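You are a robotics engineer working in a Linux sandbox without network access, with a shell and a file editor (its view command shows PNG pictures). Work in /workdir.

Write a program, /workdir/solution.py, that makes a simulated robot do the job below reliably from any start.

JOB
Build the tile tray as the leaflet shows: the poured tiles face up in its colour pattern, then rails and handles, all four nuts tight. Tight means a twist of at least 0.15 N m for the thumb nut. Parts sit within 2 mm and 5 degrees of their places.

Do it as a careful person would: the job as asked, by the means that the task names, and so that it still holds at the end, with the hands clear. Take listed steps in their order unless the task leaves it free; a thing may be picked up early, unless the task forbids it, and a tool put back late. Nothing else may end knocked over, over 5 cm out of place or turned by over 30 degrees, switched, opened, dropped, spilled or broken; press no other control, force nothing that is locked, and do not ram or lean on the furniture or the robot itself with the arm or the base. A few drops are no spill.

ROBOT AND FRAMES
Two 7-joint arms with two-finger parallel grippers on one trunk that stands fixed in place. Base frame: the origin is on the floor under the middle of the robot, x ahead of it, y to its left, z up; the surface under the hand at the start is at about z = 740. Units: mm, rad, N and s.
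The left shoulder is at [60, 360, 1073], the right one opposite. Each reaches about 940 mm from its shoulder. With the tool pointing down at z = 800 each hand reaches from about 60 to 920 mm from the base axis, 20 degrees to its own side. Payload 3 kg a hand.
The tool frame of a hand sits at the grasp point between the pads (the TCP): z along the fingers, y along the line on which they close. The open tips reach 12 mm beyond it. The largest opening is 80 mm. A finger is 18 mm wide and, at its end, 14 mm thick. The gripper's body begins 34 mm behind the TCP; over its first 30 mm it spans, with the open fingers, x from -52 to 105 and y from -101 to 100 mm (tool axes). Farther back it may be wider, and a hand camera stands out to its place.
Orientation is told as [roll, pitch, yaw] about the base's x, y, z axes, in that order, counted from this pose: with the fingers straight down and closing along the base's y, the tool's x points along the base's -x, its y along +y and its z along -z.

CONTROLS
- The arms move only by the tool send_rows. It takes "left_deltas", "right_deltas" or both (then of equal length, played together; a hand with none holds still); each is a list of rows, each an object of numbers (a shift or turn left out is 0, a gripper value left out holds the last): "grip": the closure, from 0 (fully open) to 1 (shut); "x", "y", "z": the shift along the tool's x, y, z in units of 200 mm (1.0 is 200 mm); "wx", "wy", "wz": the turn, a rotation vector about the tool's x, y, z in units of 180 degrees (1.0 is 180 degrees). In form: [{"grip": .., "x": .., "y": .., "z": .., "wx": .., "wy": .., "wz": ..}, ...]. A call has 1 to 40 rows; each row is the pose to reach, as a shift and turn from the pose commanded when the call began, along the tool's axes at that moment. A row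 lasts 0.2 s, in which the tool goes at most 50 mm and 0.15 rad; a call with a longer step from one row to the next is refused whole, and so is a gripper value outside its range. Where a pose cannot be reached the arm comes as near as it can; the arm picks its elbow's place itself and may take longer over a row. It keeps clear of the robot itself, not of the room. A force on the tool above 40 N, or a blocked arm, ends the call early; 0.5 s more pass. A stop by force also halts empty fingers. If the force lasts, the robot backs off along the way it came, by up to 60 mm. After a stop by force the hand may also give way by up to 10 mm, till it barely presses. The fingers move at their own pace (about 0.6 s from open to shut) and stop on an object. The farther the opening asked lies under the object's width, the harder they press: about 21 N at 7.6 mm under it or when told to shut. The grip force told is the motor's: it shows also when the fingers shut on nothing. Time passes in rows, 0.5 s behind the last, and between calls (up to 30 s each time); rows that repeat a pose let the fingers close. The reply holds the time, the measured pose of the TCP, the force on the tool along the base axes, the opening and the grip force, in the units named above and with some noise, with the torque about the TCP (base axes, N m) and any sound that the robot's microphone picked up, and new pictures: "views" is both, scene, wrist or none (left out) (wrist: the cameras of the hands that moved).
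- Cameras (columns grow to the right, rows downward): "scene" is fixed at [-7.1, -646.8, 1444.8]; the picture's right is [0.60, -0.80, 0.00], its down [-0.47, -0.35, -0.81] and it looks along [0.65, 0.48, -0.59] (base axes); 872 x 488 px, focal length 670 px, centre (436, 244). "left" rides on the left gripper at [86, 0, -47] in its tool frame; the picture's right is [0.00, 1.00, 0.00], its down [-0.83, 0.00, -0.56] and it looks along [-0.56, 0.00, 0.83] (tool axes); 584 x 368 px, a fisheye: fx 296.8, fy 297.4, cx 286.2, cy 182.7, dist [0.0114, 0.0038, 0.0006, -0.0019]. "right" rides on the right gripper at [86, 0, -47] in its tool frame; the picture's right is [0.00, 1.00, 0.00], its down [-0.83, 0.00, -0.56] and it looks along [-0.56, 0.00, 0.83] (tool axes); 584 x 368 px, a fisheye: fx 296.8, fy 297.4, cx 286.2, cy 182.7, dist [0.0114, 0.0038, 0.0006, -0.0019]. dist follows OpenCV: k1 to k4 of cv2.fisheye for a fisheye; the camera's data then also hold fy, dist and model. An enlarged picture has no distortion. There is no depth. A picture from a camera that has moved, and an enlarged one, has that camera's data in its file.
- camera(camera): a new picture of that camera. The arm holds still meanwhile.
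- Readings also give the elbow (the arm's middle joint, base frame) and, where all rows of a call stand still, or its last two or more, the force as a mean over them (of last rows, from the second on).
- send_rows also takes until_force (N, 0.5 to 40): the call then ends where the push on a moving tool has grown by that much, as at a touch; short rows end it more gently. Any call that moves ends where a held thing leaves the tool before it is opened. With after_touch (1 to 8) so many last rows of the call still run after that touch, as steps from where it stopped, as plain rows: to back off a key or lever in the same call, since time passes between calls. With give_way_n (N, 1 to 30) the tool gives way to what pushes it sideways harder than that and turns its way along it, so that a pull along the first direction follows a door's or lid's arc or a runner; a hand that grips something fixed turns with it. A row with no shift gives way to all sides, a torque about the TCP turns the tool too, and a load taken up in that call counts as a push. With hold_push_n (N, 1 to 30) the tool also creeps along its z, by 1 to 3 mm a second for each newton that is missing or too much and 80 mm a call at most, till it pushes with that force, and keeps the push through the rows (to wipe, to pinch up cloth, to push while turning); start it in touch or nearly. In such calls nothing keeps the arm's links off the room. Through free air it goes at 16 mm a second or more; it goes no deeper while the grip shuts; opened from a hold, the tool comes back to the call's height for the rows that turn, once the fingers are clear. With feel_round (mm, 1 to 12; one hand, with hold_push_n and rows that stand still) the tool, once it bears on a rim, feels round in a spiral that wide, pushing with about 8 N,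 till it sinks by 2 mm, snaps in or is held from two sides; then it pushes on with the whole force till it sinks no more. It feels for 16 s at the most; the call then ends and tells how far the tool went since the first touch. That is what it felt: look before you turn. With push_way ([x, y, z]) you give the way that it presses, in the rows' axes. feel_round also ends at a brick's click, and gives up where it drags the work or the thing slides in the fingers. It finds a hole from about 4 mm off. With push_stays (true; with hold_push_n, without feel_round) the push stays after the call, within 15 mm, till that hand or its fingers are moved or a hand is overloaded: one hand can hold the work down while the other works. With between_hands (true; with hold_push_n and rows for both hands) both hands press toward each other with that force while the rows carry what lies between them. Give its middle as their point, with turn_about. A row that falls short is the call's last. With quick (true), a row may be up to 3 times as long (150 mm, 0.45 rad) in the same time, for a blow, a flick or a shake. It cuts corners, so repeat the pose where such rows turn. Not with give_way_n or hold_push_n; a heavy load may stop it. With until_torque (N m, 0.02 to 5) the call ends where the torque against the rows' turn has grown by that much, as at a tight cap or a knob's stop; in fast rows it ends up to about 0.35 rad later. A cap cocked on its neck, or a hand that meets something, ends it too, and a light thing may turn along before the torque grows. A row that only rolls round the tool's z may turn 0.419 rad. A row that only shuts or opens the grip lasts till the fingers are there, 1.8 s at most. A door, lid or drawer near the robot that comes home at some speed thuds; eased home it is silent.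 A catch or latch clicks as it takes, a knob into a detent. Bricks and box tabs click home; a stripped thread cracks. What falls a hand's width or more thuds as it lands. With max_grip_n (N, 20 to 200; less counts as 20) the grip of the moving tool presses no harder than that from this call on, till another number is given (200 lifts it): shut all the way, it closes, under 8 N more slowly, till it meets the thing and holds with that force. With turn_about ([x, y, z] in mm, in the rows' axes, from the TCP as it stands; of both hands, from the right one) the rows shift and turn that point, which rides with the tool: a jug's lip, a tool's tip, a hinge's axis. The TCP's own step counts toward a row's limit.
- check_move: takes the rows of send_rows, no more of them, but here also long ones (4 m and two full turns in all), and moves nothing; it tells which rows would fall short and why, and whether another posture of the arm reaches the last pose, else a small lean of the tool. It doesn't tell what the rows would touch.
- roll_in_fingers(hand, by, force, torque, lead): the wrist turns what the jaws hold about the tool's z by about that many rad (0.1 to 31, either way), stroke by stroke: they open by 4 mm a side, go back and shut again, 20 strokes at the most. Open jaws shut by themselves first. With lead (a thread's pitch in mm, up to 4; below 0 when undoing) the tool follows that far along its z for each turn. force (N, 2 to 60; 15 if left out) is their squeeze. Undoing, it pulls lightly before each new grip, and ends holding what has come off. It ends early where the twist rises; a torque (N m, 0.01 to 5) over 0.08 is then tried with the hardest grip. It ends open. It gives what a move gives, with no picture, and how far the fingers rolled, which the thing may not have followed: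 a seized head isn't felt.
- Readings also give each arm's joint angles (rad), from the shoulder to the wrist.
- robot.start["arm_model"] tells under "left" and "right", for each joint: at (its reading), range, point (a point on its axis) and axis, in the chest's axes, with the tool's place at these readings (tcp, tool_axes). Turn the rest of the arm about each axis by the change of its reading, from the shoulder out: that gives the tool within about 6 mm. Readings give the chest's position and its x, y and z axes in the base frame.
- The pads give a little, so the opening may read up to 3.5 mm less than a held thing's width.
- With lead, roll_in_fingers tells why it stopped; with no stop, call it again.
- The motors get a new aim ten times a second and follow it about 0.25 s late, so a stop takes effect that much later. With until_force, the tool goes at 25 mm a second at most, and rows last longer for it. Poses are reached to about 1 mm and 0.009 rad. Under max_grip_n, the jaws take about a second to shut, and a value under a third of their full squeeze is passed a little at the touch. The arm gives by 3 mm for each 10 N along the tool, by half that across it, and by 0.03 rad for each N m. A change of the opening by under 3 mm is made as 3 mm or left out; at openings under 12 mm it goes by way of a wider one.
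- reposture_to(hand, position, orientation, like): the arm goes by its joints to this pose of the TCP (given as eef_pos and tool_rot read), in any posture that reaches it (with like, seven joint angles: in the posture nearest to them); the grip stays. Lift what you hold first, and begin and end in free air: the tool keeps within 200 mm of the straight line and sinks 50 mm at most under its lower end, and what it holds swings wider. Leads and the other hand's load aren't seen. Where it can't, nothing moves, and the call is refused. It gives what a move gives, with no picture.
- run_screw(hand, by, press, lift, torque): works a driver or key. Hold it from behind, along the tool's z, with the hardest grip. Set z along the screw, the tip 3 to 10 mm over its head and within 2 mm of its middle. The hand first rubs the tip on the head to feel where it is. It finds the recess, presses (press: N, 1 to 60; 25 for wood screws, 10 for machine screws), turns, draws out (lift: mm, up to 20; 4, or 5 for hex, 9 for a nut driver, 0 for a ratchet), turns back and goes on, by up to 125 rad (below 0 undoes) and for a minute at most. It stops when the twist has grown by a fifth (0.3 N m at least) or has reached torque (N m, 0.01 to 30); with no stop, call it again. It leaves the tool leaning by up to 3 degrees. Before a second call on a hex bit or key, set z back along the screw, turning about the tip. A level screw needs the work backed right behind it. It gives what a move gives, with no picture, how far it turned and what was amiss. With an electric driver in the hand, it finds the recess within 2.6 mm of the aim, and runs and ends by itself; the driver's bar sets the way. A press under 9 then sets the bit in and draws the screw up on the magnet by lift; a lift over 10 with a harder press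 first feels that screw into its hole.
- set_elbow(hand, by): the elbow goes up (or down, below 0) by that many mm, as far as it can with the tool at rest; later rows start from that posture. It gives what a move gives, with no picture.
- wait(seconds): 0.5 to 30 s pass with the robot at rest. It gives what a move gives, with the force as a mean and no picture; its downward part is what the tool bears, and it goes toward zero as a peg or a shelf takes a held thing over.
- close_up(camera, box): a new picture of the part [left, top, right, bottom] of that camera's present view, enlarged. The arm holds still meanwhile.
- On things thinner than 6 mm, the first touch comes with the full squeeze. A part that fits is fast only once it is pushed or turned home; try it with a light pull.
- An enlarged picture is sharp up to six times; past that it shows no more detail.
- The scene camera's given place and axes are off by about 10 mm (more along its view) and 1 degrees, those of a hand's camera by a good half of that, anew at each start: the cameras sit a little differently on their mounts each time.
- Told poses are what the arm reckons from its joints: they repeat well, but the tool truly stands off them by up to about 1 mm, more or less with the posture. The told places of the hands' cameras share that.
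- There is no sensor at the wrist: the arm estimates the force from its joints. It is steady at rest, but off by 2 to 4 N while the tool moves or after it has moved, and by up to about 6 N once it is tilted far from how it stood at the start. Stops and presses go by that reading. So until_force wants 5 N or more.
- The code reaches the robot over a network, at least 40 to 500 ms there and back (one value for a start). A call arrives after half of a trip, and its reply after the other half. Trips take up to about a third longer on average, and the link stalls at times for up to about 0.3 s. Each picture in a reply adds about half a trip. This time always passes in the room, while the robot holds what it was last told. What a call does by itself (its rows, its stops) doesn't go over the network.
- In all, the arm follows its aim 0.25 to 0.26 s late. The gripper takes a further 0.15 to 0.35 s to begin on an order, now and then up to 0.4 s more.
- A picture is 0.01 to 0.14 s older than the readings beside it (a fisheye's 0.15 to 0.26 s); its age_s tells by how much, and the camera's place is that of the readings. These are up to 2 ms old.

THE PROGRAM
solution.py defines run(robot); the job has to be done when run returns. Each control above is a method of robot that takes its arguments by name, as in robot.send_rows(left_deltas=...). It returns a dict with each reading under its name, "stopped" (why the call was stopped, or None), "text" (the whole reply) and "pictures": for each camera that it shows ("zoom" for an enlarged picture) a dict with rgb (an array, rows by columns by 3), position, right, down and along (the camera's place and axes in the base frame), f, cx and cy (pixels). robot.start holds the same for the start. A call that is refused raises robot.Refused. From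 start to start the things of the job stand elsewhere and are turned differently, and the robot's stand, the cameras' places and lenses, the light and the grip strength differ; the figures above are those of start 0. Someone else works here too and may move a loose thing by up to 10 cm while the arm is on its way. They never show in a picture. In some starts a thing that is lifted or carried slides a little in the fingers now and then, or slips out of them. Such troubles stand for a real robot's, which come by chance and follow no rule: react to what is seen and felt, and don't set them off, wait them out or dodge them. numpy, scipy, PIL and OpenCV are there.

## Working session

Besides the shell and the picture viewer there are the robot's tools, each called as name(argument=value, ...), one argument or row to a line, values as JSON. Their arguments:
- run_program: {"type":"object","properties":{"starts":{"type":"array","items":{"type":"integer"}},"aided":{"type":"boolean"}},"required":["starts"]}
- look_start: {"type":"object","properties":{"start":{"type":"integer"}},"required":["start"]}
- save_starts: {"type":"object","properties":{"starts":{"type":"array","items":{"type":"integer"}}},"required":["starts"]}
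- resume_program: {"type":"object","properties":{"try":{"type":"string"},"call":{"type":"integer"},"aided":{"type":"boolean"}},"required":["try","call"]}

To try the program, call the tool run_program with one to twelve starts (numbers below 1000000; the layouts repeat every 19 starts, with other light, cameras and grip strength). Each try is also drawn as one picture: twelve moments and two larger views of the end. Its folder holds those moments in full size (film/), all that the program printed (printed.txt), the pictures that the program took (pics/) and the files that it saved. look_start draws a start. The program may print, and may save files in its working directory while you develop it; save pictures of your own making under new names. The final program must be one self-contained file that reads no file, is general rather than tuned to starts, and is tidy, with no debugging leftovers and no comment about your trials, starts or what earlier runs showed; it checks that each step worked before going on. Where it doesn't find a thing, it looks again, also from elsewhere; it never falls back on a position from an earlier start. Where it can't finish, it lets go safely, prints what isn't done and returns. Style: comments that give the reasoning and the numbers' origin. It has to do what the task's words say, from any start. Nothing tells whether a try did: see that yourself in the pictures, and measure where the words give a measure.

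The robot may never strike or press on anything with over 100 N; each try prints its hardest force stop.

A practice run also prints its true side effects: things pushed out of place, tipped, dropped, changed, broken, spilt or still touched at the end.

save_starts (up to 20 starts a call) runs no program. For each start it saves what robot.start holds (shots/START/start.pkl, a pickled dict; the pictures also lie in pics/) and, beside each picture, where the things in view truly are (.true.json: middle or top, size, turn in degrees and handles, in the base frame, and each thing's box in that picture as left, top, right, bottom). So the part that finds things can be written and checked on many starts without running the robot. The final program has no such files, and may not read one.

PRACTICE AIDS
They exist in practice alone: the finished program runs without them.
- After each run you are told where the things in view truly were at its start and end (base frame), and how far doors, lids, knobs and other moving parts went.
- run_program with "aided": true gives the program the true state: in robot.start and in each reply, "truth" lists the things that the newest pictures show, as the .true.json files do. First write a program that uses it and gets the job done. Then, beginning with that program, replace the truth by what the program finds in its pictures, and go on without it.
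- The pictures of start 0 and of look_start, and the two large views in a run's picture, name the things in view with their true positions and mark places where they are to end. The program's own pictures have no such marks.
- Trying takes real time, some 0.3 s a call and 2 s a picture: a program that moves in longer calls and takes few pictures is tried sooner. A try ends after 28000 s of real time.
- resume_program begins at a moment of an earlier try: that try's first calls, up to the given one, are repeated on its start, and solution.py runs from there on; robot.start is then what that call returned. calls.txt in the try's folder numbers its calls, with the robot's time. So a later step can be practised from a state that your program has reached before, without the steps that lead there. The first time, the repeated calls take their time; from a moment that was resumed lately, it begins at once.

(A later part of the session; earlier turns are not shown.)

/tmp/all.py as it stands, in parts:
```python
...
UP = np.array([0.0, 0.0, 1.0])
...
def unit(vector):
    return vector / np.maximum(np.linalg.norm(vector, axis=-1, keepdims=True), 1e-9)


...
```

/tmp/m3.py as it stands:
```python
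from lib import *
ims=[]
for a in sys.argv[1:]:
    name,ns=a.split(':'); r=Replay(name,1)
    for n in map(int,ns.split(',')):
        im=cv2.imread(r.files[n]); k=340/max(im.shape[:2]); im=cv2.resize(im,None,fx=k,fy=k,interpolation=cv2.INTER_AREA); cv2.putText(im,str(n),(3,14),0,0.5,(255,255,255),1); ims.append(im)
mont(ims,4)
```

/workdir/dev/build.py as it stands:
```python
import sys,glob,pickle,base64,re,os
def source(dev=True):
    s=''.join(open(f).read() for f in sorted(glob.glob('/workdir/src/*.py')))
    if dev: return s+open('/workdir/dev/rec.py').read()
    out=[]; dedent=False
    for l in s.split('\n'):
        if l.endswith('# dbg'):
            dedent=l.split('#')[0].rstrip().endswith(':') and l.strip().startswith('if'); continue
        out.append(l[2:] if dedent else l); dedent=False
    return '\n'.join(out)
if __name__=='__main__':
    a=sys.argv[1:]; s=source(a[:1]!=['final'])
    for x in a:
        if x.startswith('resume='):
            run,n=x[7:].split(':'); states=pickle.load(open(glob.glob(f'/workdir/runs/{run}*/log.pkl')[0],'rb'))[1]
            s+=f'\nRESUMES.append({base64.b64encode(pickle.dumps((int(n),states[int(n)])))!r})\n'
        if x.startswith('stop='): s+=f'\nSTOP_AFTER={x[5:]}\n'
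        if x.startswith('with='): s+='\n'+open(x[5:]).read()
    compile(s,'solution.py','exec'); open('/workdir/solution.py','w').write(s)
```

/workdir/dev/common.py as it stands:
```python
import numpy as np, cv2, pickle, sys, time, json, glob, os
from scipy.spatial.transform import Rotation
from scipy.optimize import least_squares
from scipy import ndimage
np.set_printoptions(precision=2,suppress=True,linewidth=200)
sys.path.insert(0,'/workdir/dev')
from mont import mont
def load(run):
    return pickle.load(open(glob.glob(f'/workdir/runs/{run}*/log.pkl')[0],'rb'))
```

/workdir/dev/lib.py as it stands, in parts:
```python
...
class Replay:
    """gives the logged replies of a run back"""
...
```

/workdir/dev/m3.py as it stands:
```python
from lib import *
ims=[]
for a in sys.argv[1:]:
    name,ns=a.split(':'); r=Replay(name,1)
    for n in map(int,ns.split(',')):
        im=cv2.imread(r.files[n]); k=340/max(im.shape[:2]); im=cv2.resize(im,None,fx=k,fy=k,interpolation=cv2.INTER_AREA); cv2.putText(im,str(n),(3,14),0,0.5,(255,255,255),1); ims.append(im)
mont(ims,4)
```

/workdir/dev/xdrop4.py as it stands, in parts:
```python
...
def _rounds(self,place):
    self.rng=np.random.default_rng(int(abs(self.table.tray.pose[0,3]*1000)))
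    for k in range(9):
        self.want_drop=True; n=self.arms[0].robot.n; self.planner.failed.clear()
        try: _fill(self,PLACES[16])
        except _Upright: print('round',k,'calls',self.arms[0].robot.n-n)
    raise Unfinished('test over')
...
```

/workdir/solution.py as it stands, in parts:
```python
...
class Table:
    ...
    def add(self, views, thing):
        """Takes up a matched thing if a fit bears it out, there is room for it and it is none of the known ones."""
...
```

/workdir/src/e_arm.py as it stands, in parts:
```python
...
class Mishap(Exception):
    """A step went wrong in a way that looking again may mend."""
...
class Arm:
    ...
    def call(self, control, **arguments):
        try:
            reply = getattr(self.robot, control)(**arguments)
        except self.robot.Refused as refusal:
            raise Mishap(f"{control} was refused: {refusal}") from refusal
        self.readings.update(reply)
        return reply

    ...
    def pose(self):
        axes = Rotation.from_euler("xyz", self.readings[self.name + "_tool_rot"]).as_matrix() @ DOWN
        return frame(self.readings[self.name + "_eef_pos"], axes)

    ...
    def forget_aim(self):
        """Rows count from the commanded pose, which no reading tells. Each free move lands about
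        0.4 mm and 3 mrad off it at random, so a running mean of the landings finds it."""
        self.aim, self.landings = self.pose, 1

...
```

```bash
cd /workdir; tail -62 runs/058_start354/trace.txt | cut -c1-230 | head -42; cat src/e_arm.py
```

```text
40 send_rows right=3 until=9 (1.0) 80.5 [793.6, -341.3, 757.3] [0.002, 0.0, 0.04] [1.6, 0.6, 0.1] 37.0 0.0
41 send_rows right=1 (1.1) 82.0 [793.6, -341.5, 756.8] [0.002, 0.0, 0.04] [1.5, 0.6, -0.2] 19.7 31.4
42 close_up camer=right box=[224, 230, 357, 333] (1.5)
##   picked 0.84 [-0.01  0.22  0.02] [0. 0. 0.]
43 send_rows right=4 (2.1) 84.6 [793.3, -341.2, 791.8] [0.002, 0.0, 0.04] [1.1, 1.3, -0.2] 19.7 32.1
44 close_up camer=right box=[224, 230, 358, 333] (1.3)
##   held 0.94 0.96 [-0.02  0.04 -0.14] [0. 0. 0.]
45 send_rows right=6 (2.5) 87.7 [791.2, -341.6, 852.7] [-0.003, 0.347, 0.038] [0.5, -0.7, 0.9] 39.7 0.0
## !!! MISHAP test
46 wait secon=0.5 (1.0) 89.1 [791.0, -341.5, 852.0] [-0.005, 0.349, 0.038] [0.7, -0.4, 0.4] 39.7 0.0
47 wait secon=0.5 (0.8) 90.5 [791.0, -341.5, 852.0] [-0.005, 0.349, 0.038] [0.7, -0.4, 0.4] 39.7 0.0
48 send_rows right=3 (0.9) 92.2 [789.1, -341.6, 911.4] [-0.005, 0.344, 0.038] [0.3, -1.2, 0.8] 39.7 0.1
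49 send_rows right=6 (1.0) 94.0 [780.5, -329.9, 932.9] [-0.005, 0.321, 0.039] [0.8, -1.3, 1.0] 13.8 0.0
## !!! MISHAP the right arm fell short
50 wait secon=0.5 (0.9) 95.4 [780.5, -330.0, 932.9] [-0.005, 0.321, 0.039] [0.9, -1.4, 0.9] 13.8 0.1
51 wait secon=0.5 (0.7) 96.8 [780.5, -330.0, 932.9] [-0.005, 0.321, 0.039] [0.8, -1.3, 0.9] 13.8 0.1
52 send_rows right=5 (0.7) 98.0 [780.4, -327.9, 934.9] [-0.005, 0.321, 0.039] [0.9, -1.4, 0.8] 13.8 0.2
## !!! MISHAP the right arm fell short
53 wait secon=0.5 (0.7) 99.5 [780.5, -327.9, 934.9] [-0.005, 0.321, 0.039] [0.9, -1.5, 0.7] 13.8 0.0
54 wait secon=0.5 (0.9) 101.0 [780.5, -327.9, 934.9] [-0.005, 0.321, 0.039] [1.0, -1.5, 0.6] 13.8 0.0
55 send_rows right=5 (0.7) 102.1 [780.0, -326.6, 937.1] [-0.005, 0.321, 0.039] [0.7, -1.0, 0.6] 13.8 0.1
## !!! MISHAP the right arm fell short
56 wait secon=0.5 (0.7) 103.5 [780.1, -326.6, 937.2] [-0.005, 0.321, 0.039] [0.7, -0.9, 0.5] 13.8 0.0
57 wait secon=0.5 (0.9) 105.0 [780.1, -326.6, 937.2] [-0.005, 0.321, 0.039] [0.7, -1.0, 0.5] 13.8 0.0
58 send_rows right=5 (0.8) 106.1 [780.4, -325.3, 940.9] [-0.005, 0.321, 0.039] [0.3, -1.1, 0.2] 13.8 0.0
## !!! MISHAP the right arm fell short
59 wait secon=0.5 (0.7) 107.5 [780.3, -325.6, 940.0] [-0.005, 0.321, 0.039] [0.5, -1.2, -0.1] 13.8 0.0
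60 wait secon=0.5 (0.7) 109.0 [780.3, -325.6, 940.1] [-0.005, 0.321, 0.039] [0.6, -1.1, -0.2] 13.8 0.1
61 send_rows right=5 (0.7) 110.2 [779.7, -324.8, 941.8] [-0.005, 0.321, 0.039] [0.2, -1.4, -0.5] 13.8 0.1
## !!! MISHAP the right arm fell short
62 wait secon=0.5 (0.7) 111.6 [779.7, -324.9, 942.0] [-0.005, 0.321, 0.039] [0.2, -1.5, -0.4] 13.8 0.1
63 wait secon=0.5 (0.8) 113.0 [779.7, -324.9, 942.0] [-0.005, 0.321, 0.039] [0.3, -1.4, -0.4] 13.8 0.1
64 send_rows right=5 (0.6) 114.3 [779.8, -323.5, 944.0] [-0.002, 0.316, 0.033] [-0.2, -1.2, 0.1] 13.8 0.1
## !!! MISHAP the right arm fell short
65 wait secon=0.5 (0.9) 115.8 [779.8, -323.5, 943.8] [-0.002, 0.316, 0.033] [-0.3, -1.0, 0.1] 13.8 0.0
66 wait secon=0.5 (0.8) 117.2 [779.7, -323.5, 943.8] [-0.002, 0.316, 0.033] [-0.3, -1.0, 0.0] 13.8 0.1
67 send_rows right=5 (0.6) 118.4 [779.6, -322.3, 946.3] [-0.002, 0.316, 0.033] [-0.4, -0.9, 0.3] 13.8 0.0
## !!! MISHAP the right arm fell short
68 wait secon=0.5 (0.9) 119.8 [779.6, -322.4, 946.1] [-0.002, 0.316, 0.033] [-0.3, -0.8, 0.2] 13.8 0.1
69 wait secon=0.5 (0.6) 121.3 [779.6, -322.4, 946.1] [-0.002, 0.316, 0.033] [-0.3, -0.8, 0.1] 13.8 0.1
70 send_rows right=5 (0.8) 122.5 [779.4, -320.8, 948.2] [-0.002, 0.316, 0.033] [0.1, -0.6, 0.2] 13.8 0.1
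## !!! MISHAP the right arm fell short


# ----------------------------------------------------------------------------
# The arms
# ----------------------------------------------------------------------------

# The hand camera in the tool's frame as the robot's description gives it.
MOUNT = frame((86, 0, -47), np.array([[0, 1, 0], [-0.8268, 0, -0.5624], [-0.5624, 0, 0.8268]]).T)
OPEN = 80.0
HOME_JOINTS = [-0.3, 0.18, 0.0, 1.84, 0.0, 1.13, -0.3]  # of either arm at home, with its elbow straight up


class Mishap(Exception):
    """A step went wrong in a way that looking again may mend."""


class Misjudged(Mishap):
    """A closer look has shown that a plan won't do. That look is the best basis for the next one."""


class Unfinished(Exception):
    """The job can't go on."""


class Arm:
    """One arm with its hand and camera. Both arms share the newest `readings`."""

    def __init__(self, robot, readings, name):
        self.robot, self.readings, self.name = robot, readings, name
        self.side = 1 if name == "left" else -1
        self.shoulder = np.array([60.0, 360.0 * self.side, 1073.0])
        self.mount = MOUNT
        self.lens = robot.start["pictures"][name]
        # Out of the other arm's way, and far enough out that the elbow stays ahead of the shoulder.
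        self.home = upright((640, 540 * self.side, 1070))
        self.thing = self.held = None  # the part in the fingers, and its pose in the tool's frame
        self.green = View(self.lens, self.pose, MOUNT, self.gap).table_colour()
        self.forget_aim()

    def call(self, control, **arguments):
        try:
            reply = getattr(self.robot, control)(**arguments)
        except self.robot.Refused as refusal:
            raise Mishap(f"{control} was refused: {refusal}") from refusal
        self.readings.update(reply)
        return reply

    @property
    def pose(self):
        axes = Rotation.from_euler("xyz", self.readings[self.name + "_tool_rot"]).as_matrix() @ DOWN
        return frame(self.readings[self.name + "_eef_pos"], axes)

    @property
    def gap(self):
        return float(self.readings[self.name + "_finger_gap"])

    @property
    def joints(self):
        return self.readings[self.name + "_joint angles"]

    @property
    def swing(self):
        """The third joint's angle: it creeps up on long ways, and the joints' ranges are lost to it."""
        return abs(self.joints[2])

    @property
    def wrist(self):
        """The last joint's angle from the middle of its range."""
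        return self.joints[6] + np.pi / 4

    @property
    def at_stop(self):
        """The last joint's stops lie at 2.86 rad. There the arm sticks until that joint is turned back."""
        return abs(self.wrist) > 2.75

    def holds(self, width):
        """Whether the shut fingers have something of this width between them. The pads give by up to 3.5 mm."""
        return max(width - 4.5, 1) < self.gap < width + 2.5

    # -- what the arm can reach

    def azimuth(self, position):
        return np.arctan2(position[1] - self.shoulder[1], position[0] - self.shoulder[0])

    def yaw_middle(self, position):
        """The yaw that puts the last joint in the middle of its range."""
        return self.azimuth(position) - self.side * np.pi / 4

    def coordinates(self, pose):
        """Position, lean (a level rotation vector) and yaw, counted as the last joint turns:
        a straight line in these never takes that joint through its stop."""
        axis = np.cross(-UP, pose[:3, 2])
        lean = unit(axis) * np.arctan2(np.linalg.norm(axis), -pose[2, 2])
        # With that joint near a stop, the half-turn beyond the stop still counts as that side.
        middle = self.yaw_middle(pose[:3, 3]) + 0.2 * self.side * self.wrist
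        yaw = middle + wrap(yaw_of(turn(-lean) @ pose[:3, :3] @ DOWN) - middle)
        return np.array([*pose[:3, 3], *lean[:2], yaw])

    @staticmethod
    def pose_at(coordinates):
        return frame(coordinates[:3], turn((*coordinates[3:5], 0)) @ turn((0, 0, coordinates[5])) @ DOWN)

    def spare_reach(self, positions, way=-UP):
        """How many mm the arm could still stretch with its fingers pointing that way. By arm_model the
        wrist lies 207 mm behind the TCP, 88 mm off the tool's axis and at most 719 mm from the shoulder."""
        offset = self.shoulder - (positions - 207 * way)
        along = offset @ way
        return 719 - np.hypot(along, np.sqrt(np.abs((offset ** 2).sum(-1) - along ** 2)) - 88)

    def twist(self, pose):
        """How far the last joint would be turned from its middle in a pose."""
        return abs(self.coordinates(pose)[5] - self.yaw_middle(pose[:3, 3]))

    def reaches(self, pose):
        """The last joint turns 2.86 rad either way; the elbow's swing uses up to 0.35 of that."""
        return 6 < self.spare_reach(pose[:3, 3], pose[:3, 2]) < 500 and self.twist(pose) < 2.5

    # -- moving

    def forget_aim(self):
        """Rows count from the commanded pose, which no reading tells. Each free move lands about
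        0.4 mm and 3 mrad off it at random, so a running mean of the landings finds it."""
        self.aim, self.landings = self.pose, 1

    def path(self, start, stations, step):
        """Poses through the stations, at most `step` mm and 0.14 rad apart."""
        poses, here = [], self.coordinates(start)
        for station in stations:
            there = self.coordinates(station)
            change = there - here
            count = max(np.linalg.norm(change[:3]) / step, np.linalg.norm(change[3:]) / 0.14, 1)
            poses += [self.pose_at(here + change * share) for share in np.linspace(0, 1, int(np.ceil(count)) + 1)[1:]]
            here = there
        return poses

    def rows(self, poses, gap=None):
        """Poses as send_rows takes them: steps from the aim, in units of 200 mm and half a turn."""
        back, rows = inverse(self.aim), []
        for pose in poses:
            step = back @ pose
            values = [*step[:3, 3] / 200, *turn_of(step[:3, :3]) / np.pi]
            rows.append(dict(zip(("x", "y", "z", "wx", "wy", "wz"), map(float, values))))
            if gap is not None:
                rows[-1]["grip"] = float(np.clip(1 - gap / OPEN, 0, 1))
        return rows

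    def send(self, stations, step, gap=None, **options):
        """Goes through the stations; tells why it was stopped early, or None."""
        poses = self.path(self.aim, stations, step)
        for first in range(0, len(poses), 40):
            batch = poses[first:first + 40]
            stopped = self.call("send_rows", **{self.name + "_deltas": self.rows(batch, gap)}, **options)["stopped"]
            if stopped:
                self.forget_aim()
                return stopped
            self.aim = batch[-1]
        return None

    def move(self, *stations, step=45.0, gap=None):
        """A move through free air."""
        stopped = self.send(stations, step, gap)
        if stopped:
            raise Mishap(stopped)
        miss = inverse(self.aim) @ self.pose
        miss = np.concatenate([miss[:3, 3], turn_of(miss[:3, :3])])
        if np.linalg.norm(miss[:3]) > 6 or np.linalg.norm(miss[3:]) > 0.05:
            self.forget_aim()
            raise Mishap(f"the {self.name} arm fell short")
        self.landings += 1
        self.aim = nudged(self.aim, miss / min(self.landings, 6))

    def feel(self, goal, step, force):
        """A slow move that ends at a touch; tells whether there was one."""
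        stopped = self.send([goal], step, until_force=force)
        if stopped and "force" not in stopped:
            raise Mishap(stopped)
        return bool(stopped)

    def way_out(self, tool):
        """Stations that lead from a bar in the other hand: straight back, then to the arm's own side.
        The hands pass each other without turning."""
        back = tool @ frame((0, 0, -60))
        return [back, back, shifted(back, (0, 200 * self.side, 60))]

    def straighten(self):
        """Brings the elbow back up; the arm has to be at home. A shoulder that has swung through the
        vertical only finds back by way of a spot nearer to the robot. A refusal merely costs reach."""
        nearer = [shifted(self.home, (-180, -50 * self.side, 0))] if self.joints[1] < 0 else []
        with suppress(Mishap):
            for pose in (*nearer, self.home):
                self.call("reposture_to", hand=self.name, position=pose[:3, 3].tolist(), orientation=[0, 0, 0],
                          like=HOME_JOINTS)
        self.forget_aim()

    def unwind(self, rows):
        """Turns the hand about its own axis toward the last joint's middle, by 0.14 rad a row."""
        step = float(self.side * np.sign(self.wrist) * 0.14 / np.pi)
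        self.call("send_rows", **{self.name + "_deltas": [{"wz": step * (row + 1)} for row in range(rows)]})
        self.forget_aim()

    def set_gap(self, gap):
        self.call("send_rows", **{self.name + "_deltas": [{"grip": float(np.clip(1 - gap / OPEN, 0, 1))}]})

    # -- looking

    def view(self, picture):
        view = View(picture, self.pose, self.mount, self.gap, self.green)
        if self.thing:
            self.thing.pose = view.tool @ self.held
        return view

    def look(self):
        """The camera's whole picture, in which a held part counts as part of the hand."""
        view = self.view(self.call("camera", camera=self.name)["pictures"][self.name])
        if self.thing:
            view.hand.append((masking_shape(self.thing.kind), self.thing.pose))
        return view

    def zoom(self, points):
        """An enlarged picture that shows these points."""
        lens = self.view(self.lens)
        pixels = lens.project(points)
        low, high = np.maximum(pixels.min(0) - 4, 0), np.minimum(pixels.max(0) + 4, lens.size)
        if (high - low).min() < 20:
            low, high = np.zeros(2), lens.size
        box = [int(value) for value in (*low, *high)]
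        return self.view(self.call("close_up", camera=self.name, box=box)["pictures"]["zoom"])

    def vantage(self, point, distance, swing=0.0, pitch=0.25, aside=0.0):
        """A tool pose whose camera looks at a point, `swing` off the line from the shoulder.
        Where that is out of reach it looks more flatly, and so from nearer to the robot."""
        for flatter in np.arange(0, 0.8, 0.08):
            tool = upright((0, 0, 0), self.azimuth(point) + swing * (1 - flatter), pitch - flatter)
            camera = tool @ self.mount
            tool = shifted(tool, point - apply(camera, (aside, 0, distance)))
            if self.spare_reach(tool[:3, 3], tool[:3, 2]) > 15:
                break
        return tool
```

```bash
cd /workdir; cat > dev/x21.py <<'E'
from lib import *
r=Replay('058_start354',1)
for n in (43,45,48,49,52,55,70,86):
    x=r.log[n][2]; print(n,x['right_joint angles'],x.get('right_elbow'))
print(r.log[49][2]['text']); print(r.log[52][1]); 
for j in r.log[0][2]['arm_model']['right']['joints'] if 'joints' in r.log[0][2]['arm_model']['right'] else r.log[0][2]['arm_model']['right']: print(j)
E
dev/py dev/x21.py
```

```text
43 [-0.017, 0.942, 0.056, 1.356, -0.058, 0.845, 0.014] [364.0, -360.9, 1192.0]
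45 [0.016, 1.302, 0.04, 0.482, -0.045, 1.705, -0.003] [386.1, -350.9, 1078.1]
48 [0.023, 1.262, 0.019, 0.403, -0.026, 1.819, -0.009] [386.1, -350.9, 1090.0]
49 [0.042, 1.389, 0.021, 0.113, -0.024, 1.96, 0.005] [385.0, -345.0, 1049.0]
52 [0.044, 1.384, 0.021, 0.117, -0.024, 1.962, 0.007] [385.0, -344.0, 1050.1]
55 [0.045, 1.382, 0.021, 0.115, -0.024, 1.965, 0.009] [385.0, -343.1, 1051.0]
70 [0.051, 1.368, 0.026, 0.113, -0.019, 1.976, 0.021] [385.9, -341.0, 1056.0]
86 [0.054, 1.349, -0.047, 0.119, 0.051, 1.99, 0.016] [386.0, -346.0, 1062.1]
time_s: 94.0
left_eef_pos: [639.8, 539.8, 1070.0]
left_tool_rot: [0.0, 0.005, 0.0]
left_ft_force: [0.3, -0.3, -1.3]
left_wrist_torque: [0.31, -0.03, 0.03]
left_finger_gap: 14.3
left_grip_force: 0.1
left_joint angles: [-0.276, 0.182, -0.026, 1.836, 0.005, 1.129, -0.304]
left_elbow: [191.9, 400.0, 1369.1]
right_eef_pos: [780.5, -329.9, 932.9]
right_tool_rot: [-0.005, 0.321, 0.039]
right_ft_force: [0.8, -1.3, 1.0]
right_wrist_torque: [-0.04, 0.06, 0.11]
right_finger_gap: 13.8
right_grip_force: 0.0
right_joint angles: [0.042, 1.389, 0.021, 0.113, -0.024, 1.96, 0.005]
right_elbow: [385.0, -345.0, 1049.0]
right hand out of reach, approached as far as the arm can: row 1 (row 1: joint 4 at its end (1 is at the shoulder); short by 15.0 mm and 0.017 rad)
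right joints allow a turn about the tool's z of: [1.92, -3.665]
chest position: [-0.1, 0.0, 1073.0]
chest axes: [[1.0, 0.0, 0.0], [0.0, 1.0, 0.0], [0.0, 0.0, 1.0]]
{'right_deltas': [{'x': 0.14578414687902239, 'y': 0.10318541050193517, 'z': -0.13264439237413173, 'wx': -0.0007815582599530126, 'wy': -0.017589514165709523, 'wz': 0.0030976019355042766, 'grip': 0.825}, {'x': 0.2915682937580453, 'y': 0.20637082100387033, 'z': -0.26528878474826456, 'wx': -0.0017394455052311556, 'wy': -0.03517116658040286, 'wz': 0.0061901502799644945, 'grip': 0.825}, {'x': 0.43735244063706774, 'y': 0.3095562315058055, 'z': -0.3979331771223951, 'wx': -0.002873627269445873, 'wy': -0.05274404523634827, 'wz': 0.009272791842163553, 'grip': 0.825}, {'x': 0.5831365875160901, 'y': 0.41274164200774066, 'z': -0.530577569496528, 'wx': -0.004184069085533463, 'wy': -0.07030723428472777, 'wz': 0.012340662800207366, 'grip': 0.825}, {'x': 0.5831365875160901, 'y': 0.41274164200774066, 'z': -0.530577569496528, 'wx': -0.004184069085533463, 'wy': -0.07030723428472777, 'wz': 0.012340662800207366, 'grip': 0.825}]}
at
range
point
axis
slides
tcp
tool_axes
```

```bash
cd /workdir; cat > /tmp/e.py <<'E'
def sub(f,old,new):
    s=open(f).read(); assert s.count(old)==1,(f,old); open(f,'w').write(s.replace(old,new))
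sub('src/e_arm.py','''            self.forget_aim()
            raise Mishap(f"the {self.name} arm fell short")
''','''            if self.joints[3] < 0.3:
                self.draw_in()
            self.forget_aim()
            raise Mishap(f"the {self.name} arm fell short")
''')
sub('src/e_arm.py','''    def unwind(self, rows):
''','''    def draw_in(self):
        """The arm is at its longest with the fourth joint at 0.47 rad. Once past that, the elbow
        sticks at its stop, and only a move by the joints bends it the right way again."""
        position, joints = self.pose[:3, 3], list(self.joints)
        with suppress(Mishap):
            self.call("reposture_to", hand=self.name, orientation=list(self.readings[self.name + "_tool_rot"]),
                      position=(position + 50 * unit(self.shoulder - position) + 30 * UP).tolist(),
                      like=[*joints[:3], 1.2, *joints[4:]])

    def unwind(self, rows):
''')
E
python3 /tmp/e.py; sed -i 's/for k in range(9)/for k in range(6)/' dev/xdrop4.py; python3 dev/build.py with=dev/xdrop4.py
for s in 343 347 345; do grep -n -B14 "shut to 0.0" runs/058_start$s/trace.txt | cut -c1-150 | grep "##\|close_up"; done
```

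```text
559-##   part True [603.41  29.2  740.  ] -1.54 moved [2.26 3.31 0.  ]
560-##   lie 0.42 2.66
561-## !!! MISHAP another face of the part is up
562-## checkpoint 409 real 462
563-## pick upturned nut left [603.41  29.2  740.  ] cost -0.02 lean 22.35 swing 0.15
566-412 close_up camer=left box=[246, 81, 320, 160] (0.7)
567-##   part True [602.4   29.08 740.03] -0.60 moved [-1.01 -0.12  0.03]
568-##   lie 0.39 2.88
573:## !!! MISHAP the fingers shut to 0.0 mm on a thing 20.8 mm wide
806-## pick nut right [ 707.42 -220.69  743.2 ] cost 0.38 lean 11.46 swing 0.23
809-588 close_up camer=right box=[173, 61, 422, 289] (0.8)
812-##     confirm nut [ 707.78 -220.6   744.03] 0.26 0.94 1.00 0.98
813-591 close_up camer=right box=[223, 147, 288, 217] (0.8)
814-##     confirm nut [ 707.4  -220.12  744.36] 0.25 0.51 1.00 0.97
815-##   part True [ 707.4  -220.12  744.36] -4.20 moved [-0.02  0.56  1.16]
820:## !!! MISHAP the fingers shut to 0.0 mm on a thing 20.8 mm wide
505-## survey True {}
506-## checkpoint 362 real 407
507-## pick nut right [ 525.26 -418.24  740.  ] cost -0.02 lean 0.00 swing 0.04
511-366 close_up camer=right box=[255, 145, 324, 222] (0.7)
512-##   part True [ 524.28 -416.88  740.04] -1.44 moved [-0.98  1.36  0.04]
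513-##   lie -0.00 0.13
518:## !!! MISHAP the fingers shut to 0.0 mm on a thing 20.8 mm wide
```

run_program(
  starts=[354,348],
)

```text
start 354: the program ran to its end; ended at 736 s after 425 calls; force stops 0; side effects: none; picture: runs/059_start354/film.png
truly, at the start (base frame, mm): tray base middle [687.0, 34.0, 760.0], turned -86.0 degrees; poured tile middle [654.0, 543.0, 744.0], turned -68.0 degrees; poured tile middle [572.0, 561.0, 744.0], turned -91.0 degrees; poured tile middle [526.0, 277.0, 744.0], turned -6.0 degrees; poured tile middle [837.0, 342.0, 744.0], turned -89.0 degrees; poured tile middle [530.0, 438.0, 744.0], turned -44.0 degrees; poured tile middle [518.0, 68.0, 744.0], turned 103.0 degrees; poured tile middle [736.0, 247.0, 744.0], turned 96.0 degrees; poured tile middle [680.0, 329.0, 744.0], turned 105.0 degrees; poured tile middle [792.0, 487.0, 744.0], turned 92.0 degrees; poured tile middle [489.0, 186.0, 744.0], turned -38.0 degrees; poured tile middle [458.0, 348.0, 744.0], turned -77.0 degrees; poured tile middle [690.0, 457.0, 744.0], turned -137.0 degrees; side rail middle [559.0, -148.0, 748.0], turned 9.0 degrees; tray handle middle [583.0, -337.0, 758.0], turned 0.0 degrees; side rail middle [625.0, -202.0, 748.0], turned 0.0 degrees
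truly, at the end (base frame, mm): tray base middle [687.0, 34.0, 760.0], turned -86.0 degrees; poured tile middle [654.0, 543.0, 744.0], turned -68.0 degrees; poured tile middle [572.0, 561.0, 744.0], turned -91.0 degrees; poured tile middle [526.0, 277.0, 744.0], turned -6.0 degrees; poured tile middle [837.0, 342.0, 744.0], turned -89.0 degrees; poured tile middle [530.0, 438.0, 744.0], turned -44.0 degrees; poured tile middle [518.0, 68.0, 744.0], turned 103.0 degrees; poured tile middle [736.0, 247.0, 744.0], turned 96.0 degrees; poured tile middle [680.0, 329.0, 744.0], turned 105.0 degrees; poured tile middle [792.0, 487.0, 744.0], turned 92.0 degrees; poured tile middle [489.0, 186.0, 744.0], turned -38.0 degrees; poured tile middle [458.0, 348.0, 744.0], turned -77.0 degrees; poured tile middle [690.0, 457.0, 744.0], turned -137.0 degrees; side rail middle [760.0, -360.0, 748.0], turned 0.0 degrees; tray handle middle [583.0, -337.0, 758.0], turned 0.0 degrees; side rail middle [625.0, -202.0, 748.0], turned 0.0 degrees
mishap at 16 nut test
round 0 calls 45
mishap at 16 nut test
round 1 calls 44
mishap at 16 nut test
round 2 calls 43
mishap at 16 nut test
mishap at 16 nut the right arm fell short
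mishap at 16 nut stopped in row 6 (right hand): the held thing left the tool; the comma
round 3 calls 77
mishap at 16 nut test
mishap at 16 nut another face of the part is up
mishap at 16 nut another face of the part is up
mishap at 16 nut another face of the part is up
round 4 calls 137
mishap at 16 nut test
round 5 calls 44
Not finished: test over. Still to be mounted: {'orange': 2, 'magenta': 4, 'teal': 4, 'purple': 2, 'rail': 2, 'handle': 2, 'nut': 4}

start 348: the program ran to its end; ended at 812 s after 522 calls; force stops 0; side effects: tr nut2 on the floor; picture: runs/059_start348/film.png
truly, at the start (base frame, mm): tray base middle [789.0, 19.0, 760.0], turned -84.0 degrees; poured tile middle [820.0, 474.0, 744.0], turned -98.0 degrees; poured tile middle [821.0, 230.0, 744.0], turned -124.0 degrees; poured tile middle [724.0, 233.0, 744.0], turned 49.0 degrees; poured tile middle [807.0, 346.0, 744.0], turned -9.0 degrees; poured tile middle [663.0, 318.0, 744.0], turned -172.0 degrees; poured tile middle [568.0, 319.0, 744.0], turned 166.0 degrees; poured tile middle [578.0, 161.0, 744.0], turned -34.0 degrees; poured tile middle [743.0, 561.0, 744.0], turned -89.0 degrees; poured tile middle [576.0, 536.0, 744.0], turned -107.0 degrees; poured tile middle [591.0, 453.0, 744.0], turned -179.0 degrees; poured tile middle [733.0, 406.0, 744.0], turned 105.0 degrees; poured tile middle [885.0, 368.0, 744.0], turned -155.0 degrees; side rail middle [781.0, -179.0, 748.0], turned 15.0 degrees; tray handle middle [684.0, -503.0, 758.0], turned 94.0 degrees; side rail middle [574.0, -35.0, 748.0], turned -103.0 degrees
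truly, at the end (base frame, mm): tray base middle [789.0, 19.0, 760.0], turned -84.0 degrees; poured tile middle [820.0, 474.0, 744.0], turned -98.0 degrees; poured tile middle [821.0, 230.0, 744.0], turned -124.0 degrees; poured tile middle [724.0, 233.0, 744.0], turned 49.0 degrees; poured tile middle [807.0, 346.0, 744.0], turned -9.0 degrees; poured tile middle [663.0, 318.0, 744.0], turned -172.0 degrees; poured tile middle [568.0, 319.0, 744.0], turned 166.0 degrees; poured tile middle [578.0, 161.0, 744.0], turned -34.0 degrees; poured tile middle [743.0, 561.0, 744.0], turned -89.0 degrees; poured tile middle [576.0, 536.0, 744.0], turned -107.0 degrees; poured tile middle [591.0, 453.0, 744.0], turned -179.0 degrees; poured tile middle [733.0, 406.0, 744.0], turned 105.0 degrees; poured tile middle [885.0, 368.0, 744.0], turned -155.0 degrees; side rail middle [781.0, -179.0, 748.0], turned 15.0 degrees; tray handle middle [684.0, -503.0, 758.0], turned 94.0 degrees; side rail middle [574.0, -35.0, 748.0], turned -103.0 degrees
mishap at 16 nut test
round 0 calls 70
mishap at 16 nut test
mishap at 16 nut another face of the part is up
mishap at 16 nut another face of the part is up
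round 1 calls 136
mishap at 16 nut test
round 2 calls 70
mishap at 16 nut test
round 3 calls 69
mishap at 16 nut test
round 4 calls 71
mishap at 16 nut test
round 5 calls 71
Not finished: test over. Still to be mounted: {'orange': 2, 'magenta': 4, 'teal': 4, 'purple': 2, 'rail': 2, 'handle': 2, 'nut': 4}
```

```bash
cd /workdir; grep -n -B3 -A4 "fell short" runs/059_start354/trace.txt | cut -c1-190; grep -n "^## pick\|survey\|MISHAP\|set down\|^##   lie\|sound\|thud" runs/059_start348/trace.txt | cut -c1-140 | head -24; grep -n -B4 "MISHAP test" runs/059_start348/trace.txt | head -6 | cut -c1-170
```

```text
240-180 send_rows right=6 (1.2) 308.2 [762.0, -170.5, 932.9] [0.002, 0.305, -0.012] [-0.1, -0.3, 1.2] 13.8 0.1
241-181 reposture_to hand=right orien=[0.002, 0.305, -0.012] posit=[714.5996817437278, -183.29538505635836, 972.359807104991] like=[0.232, 1.395, 0.093, 1.2, -0.007, 1.934, 0.274] (2.3) 311.
242-    TEXT 
243:## !!! MISHAP the right arm fell short
244-182 wait secon=0.5 (0.8) 312.6 [714.7, -183.3, 972.0] [0.002, 0.307, -0.01] [1.5, -0.5, 0.7] 13.8 0.1
245-183 wait secon=0.5 (0.8) 314.0 [714.7, -183.3, 972.0] [0.002, 0.307, -0.01] [1.5, -0.5, 0.7] 13.8 0.0
246-184 send_rows right=4 (1.1) 315.8 [699.5, -250.1, 1070.2] [-0.002, 0.098, -0.003] [0.1, 0.3, 1.4] 13.8 0.0
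247-185 camera camer=right (1.0)
39:## pick nut right [ 565.06 -207.21  740.  ] cost -0.02 lean 0.00 swing 0.01
45:##   lie -0.02 0.05
56:## !!! MISHAP test
72:## survey True {'nut': 1}
99:## survey True {'nut': 1}
101:## pick nut right [ 632.24 -260.15  740.  ] cost -0.02 lean 0.00 swing 0.07
107:##   lie -0.01 0.09
119:## set down nut [ 640. -300.  740.]
126:## pick nut right [ 572.11 -256.81  740.  ] cost -0.02 lean 0.00 swing 0.09
131:##   lie -0.01 0.10
142:## !!! MISHAP test
159:## survey True {'nut': 1}
186:## survey True {'nut': 1}
188:## pick nut right [ 640.44 -205.25  740.  ] cost -0.02 lean 0.00 swing 0.25
194:##   lie -0.02 1.00
195:## !!! MISHAP another face of the part is up
197:## pick fallen nut right [ 644.48 -209.5   740.  ] cost -0.02 lean 0.00 swing 0.09
202:##   lie -0.01 0.83
210:## set down fallen nut [ 600. -200.  740.]
216:## pick fallen nut right [ 600.38 -200.33  740.  ] cost -0.02 lean 22.35 swing 0.14
221:##   lie -0.08 2.67
229:## set down nut [ 580. -200.  740.]
235:## pick nut right [ 579.83 -200.17  740.  ] cost -0.02 lean 0.00 swing 0.64
240:##   lie 0.42 2.89
52-43 send_rows right=4 (2.0) 71.8 [565.3, -206.7, 792.0] [0.0, 0.002, -0.026] [-1.1, -2.1, -0.9] 19.5 42.9
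53-44 close_up camer=right box=[230, 265, 370, 364] (1.2)
54-##   held 0.73 0.78 [-0.01 -0.03 -0.07] [0. 0. 0.]
55-45 send_rows right=8 (2.8) 74.5 [565.4, -207.2, 874.4] [0.001, 0.288, -0.021] [-0.7, -1.1, -0.5] 39.5 0.1
56:## !!! MISHAP test
--
```

```bash
cd /workdir; dev/py dev/m3.py 058_start343:409,412 058_start347:588,591 058_start345:365,366; sed -n 566,573p runs/058_start343/trace.txt | cut -c1-170; sed -n 514,530p runs/058_start345/trace.txt | cut -c1-170;  grep -A22 "shut to 0.0" runs/058_start345/trace.txt | grep "##" | cut -c1-150
```

```text
412 close_up camer=left box=[246, 81, 320, 160] (0.7)
##   part True [602.4   29.08 740.03] -0.60 moved [-1.01 -0.12  0.03]
##   lie 0.39 2.88
413 send_rows left_=1 (0.5) 532.9 [600.5, 29.1, 832.4] [-0.002, -0.389, -0.025] [0.4, 0.2, 1.2] 37.2 0.0
414 send_rows left_=2 (0.7) 533.9 [599.8, 28.8, 777.8] [0.004, -0.394, -0.017] [-0.8, 0.7, 2.0] 37.2 0.1
415 send_rows left_=3 until=9 (0.7) 535.2 [599.4, 29.5, 757.7] [0.004, -0.395, -0.009] [1.1, -0.2, 0.4] 37.2 0.0
416 send_rows left_=1 (0.5) 536.4 [599.0, 29.0, 757.3] [-0.002, -0.391, -0.007] [0.9, 0.7, 1.2] 0.0 30.0
## !!! MISHAP the fingers shut to 0.0 mm on a thing 20.8 mm wide
367 send_rows right=1 (0.7) 461.1 [526.6, -418.4, 831.3] [-0.005, -0.005, 0.972] [0.6, 0.2, 0.0] 37.5 0.0
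368 send_rows right=2 (0.6) 462.1 [525.0, -416.9, 776.7] [-0.002, 0.006, 1.023] [0.7, -0.1, 1.7] 37.5 0.0
369 send_rows right=3 until=9 (0.7) 463.4 [524.9, -417.6, 756.9] [-0.004, -0.003, 1.023] [-0.1, 0.4, 1.3] 37.5 0.1
370 send_rows right=1 (0.5) 464.6 [524.9, -417.7, 756.9] [-0.004, -0.003, 1.023] [-0.1, 0.3, 1.1] 0.0 19.8
## !!! MISHAP the fingers shut to 0.0 mm on a thing 20.8 mm wide
371 wait secon=0.5 (0.5) 465.7 [524.9, -417.7, 756.9] [-0.004, -0.003, 1.023] [-0.1, 0.3, 1.1] 0.0 19.9
372 wait secon=0.5 (0.4) 466.8 [524.9, -417.7, 756.9] [-0.004, -0.003, 1.023] [-0.2, 0.4, 1.2] 0.0 19.0
373 send_rows right=3 (0.5) 467.9 [524.3, -417.0, 816.2] [-0.002, -0.003, 1.023] [1.5, 1.7, -0.4] 0.0 19.6
374 send_rows right=9 (1.0) 470.4 [701.6, -249.0, 1069.6] [-0.005, 0.103, 0.002] [0.9, 0.8, 0.4] 14.0 0.1
375 camera camer=right (0.7)
376 send_rows right=6 (0.8) 472.3 [600.2, -429.9, 1069.7] [0.004, 0.199, -0.002] [0.8, 0.9, -0.3] 14.0 0.1
377 camera camer=right (0.7)
378 send_rows right=6 (0.8) 474.3 [469.8, -269.1, 1069.5] [-0.004, 0.247, -0.003] [1.9, 0.5, 0.8] 14.0 0.1
379 camera camer=right (0.7)
380 send_rows right=9 (1.2) 477.0 [640.3, -540.0, 1069.4] [-0.003, 0.003, -0.003] [1.2, 0.5, 0.3] 14.0 0.0
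381 send_rows left_=8 (0.9) 479.3 [700.9, 249.8, 1069.2] [0.004, 0.101, 0.005] [-1.5, 0.8, 0.3] 13.8 0.0
382 camera camer=left (0.7)
## !!! MISHAP the fingers shut to 0.0 mm on a thing 20.8 mm wide
## survey True {}
## checkpoint 386 real 429
## pick nut right [ 575.1  -489.43  740.  ] cost -0.02 lean 0.00 swing 0.11
```

View /workdir/view/a.png

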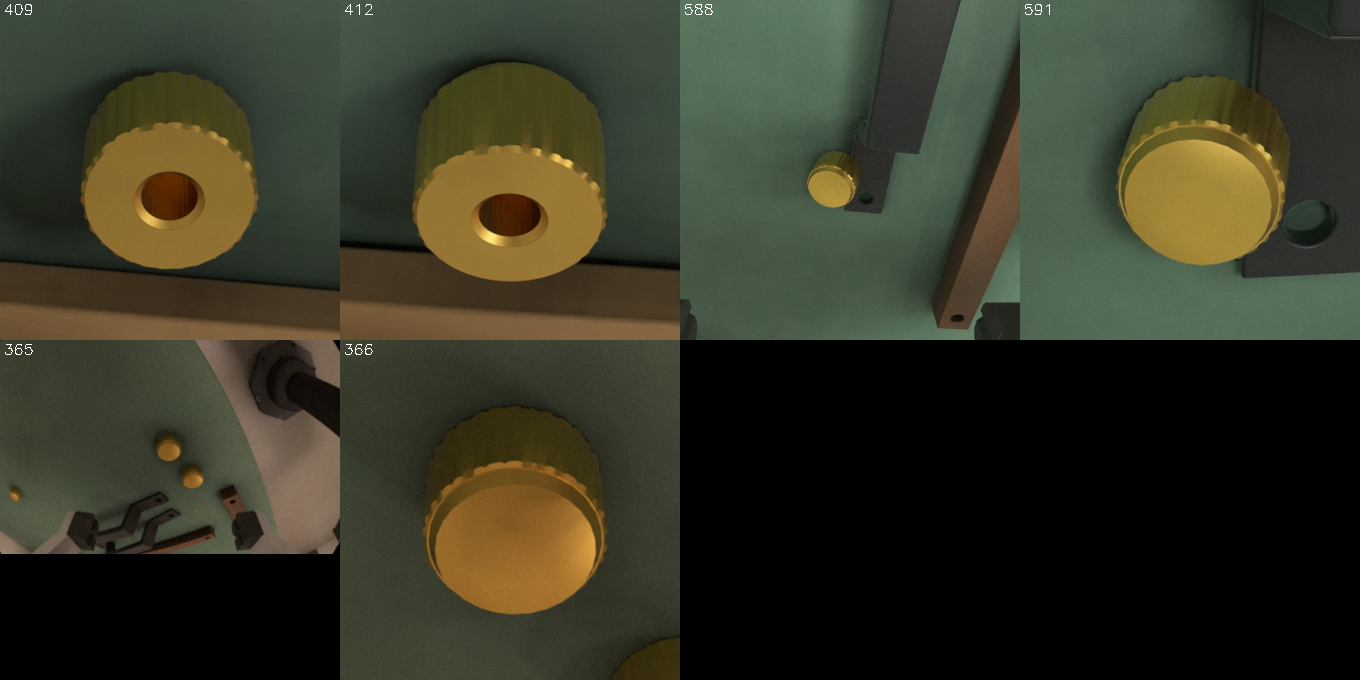

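```bash
cd /workdir; cp -r src dev/bak/src_059; python3 dev/build.py final; wc -l solution.py; awk 'length>120' solution.py; grep -n "note(\|Rec(\|dbg\|checkpoint\|print(\|open(\|pickle\|truth" solution.py; grep -n -i "trial\|earlier run\|start [0-9]\|starts\b\|practice\|TODO" solution.py
python3 - <<'E'
import ast,re,collections
s=open('/workdir/solution.py').read(); t=ast.parse(s)
words=collections.Counter(re.findall(r'[A-Za-z_]\w*',s))
names=set()
for n in ast.walk(t):
    if isinstance(n,(ast.FunctionDef,ast.ClassDef)): names.add(n.name)
    if isinstance(n,ast.Name) and isinstance(n.ctx,ast.Store): names.add(n.id)
    if isinstance(n,ast.alias): names.add((n.asname or n.name).split('.')[0])
print('once:',[n for n in names if words[n]<2])
for f in ast.walk(t):
    if isinstance(f,ast.FunctionDef):
        st={n.id for n in ast.walk(f) if isinstance(n,ast.Name) and isinstance(n.ctx,ast.Store)}|{a.arg for a in f.args.args}
        ld={n.id for n in ast.walk(f) if isinstance(n,ast.Name) and isinstance(n.ctx,ast.Load)}
        u=st-ld-{'_','self'}
        if u: print(f.name,u)
E
tail -16 solution.py
```

```text
2319 solution.py
2306:                    print(f"The {arm.name} hand couldn't be put away: {trouble}")
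2318:        print(f"Not finished: {trouble}. Still to be mounted: {dict(Counter(place.kind for place in places))}")
once: ['__len__']
                    break
                except (Mishap, Unfinished) as trouble:
                    print(f"The {arm.name} hand couldn't be put away: {trouble}")
                    self.planner.failed.append(self.planner.trying if self.planner.trying is not None else arm.aim)


def run(robot):
    job, places = Job(robot), list(PLACES)
    try:
        job.get_bearings()
        while places:
            job.fill(places[0])
            places.pop(0)
    except Exception as trouble:  # whatever the cause, the hands still have to be put away
        print(f"Not finished: {trouble}. Still to be mounted: {dict(Counter(place.kind for place in places))}")
    job.retire()
```

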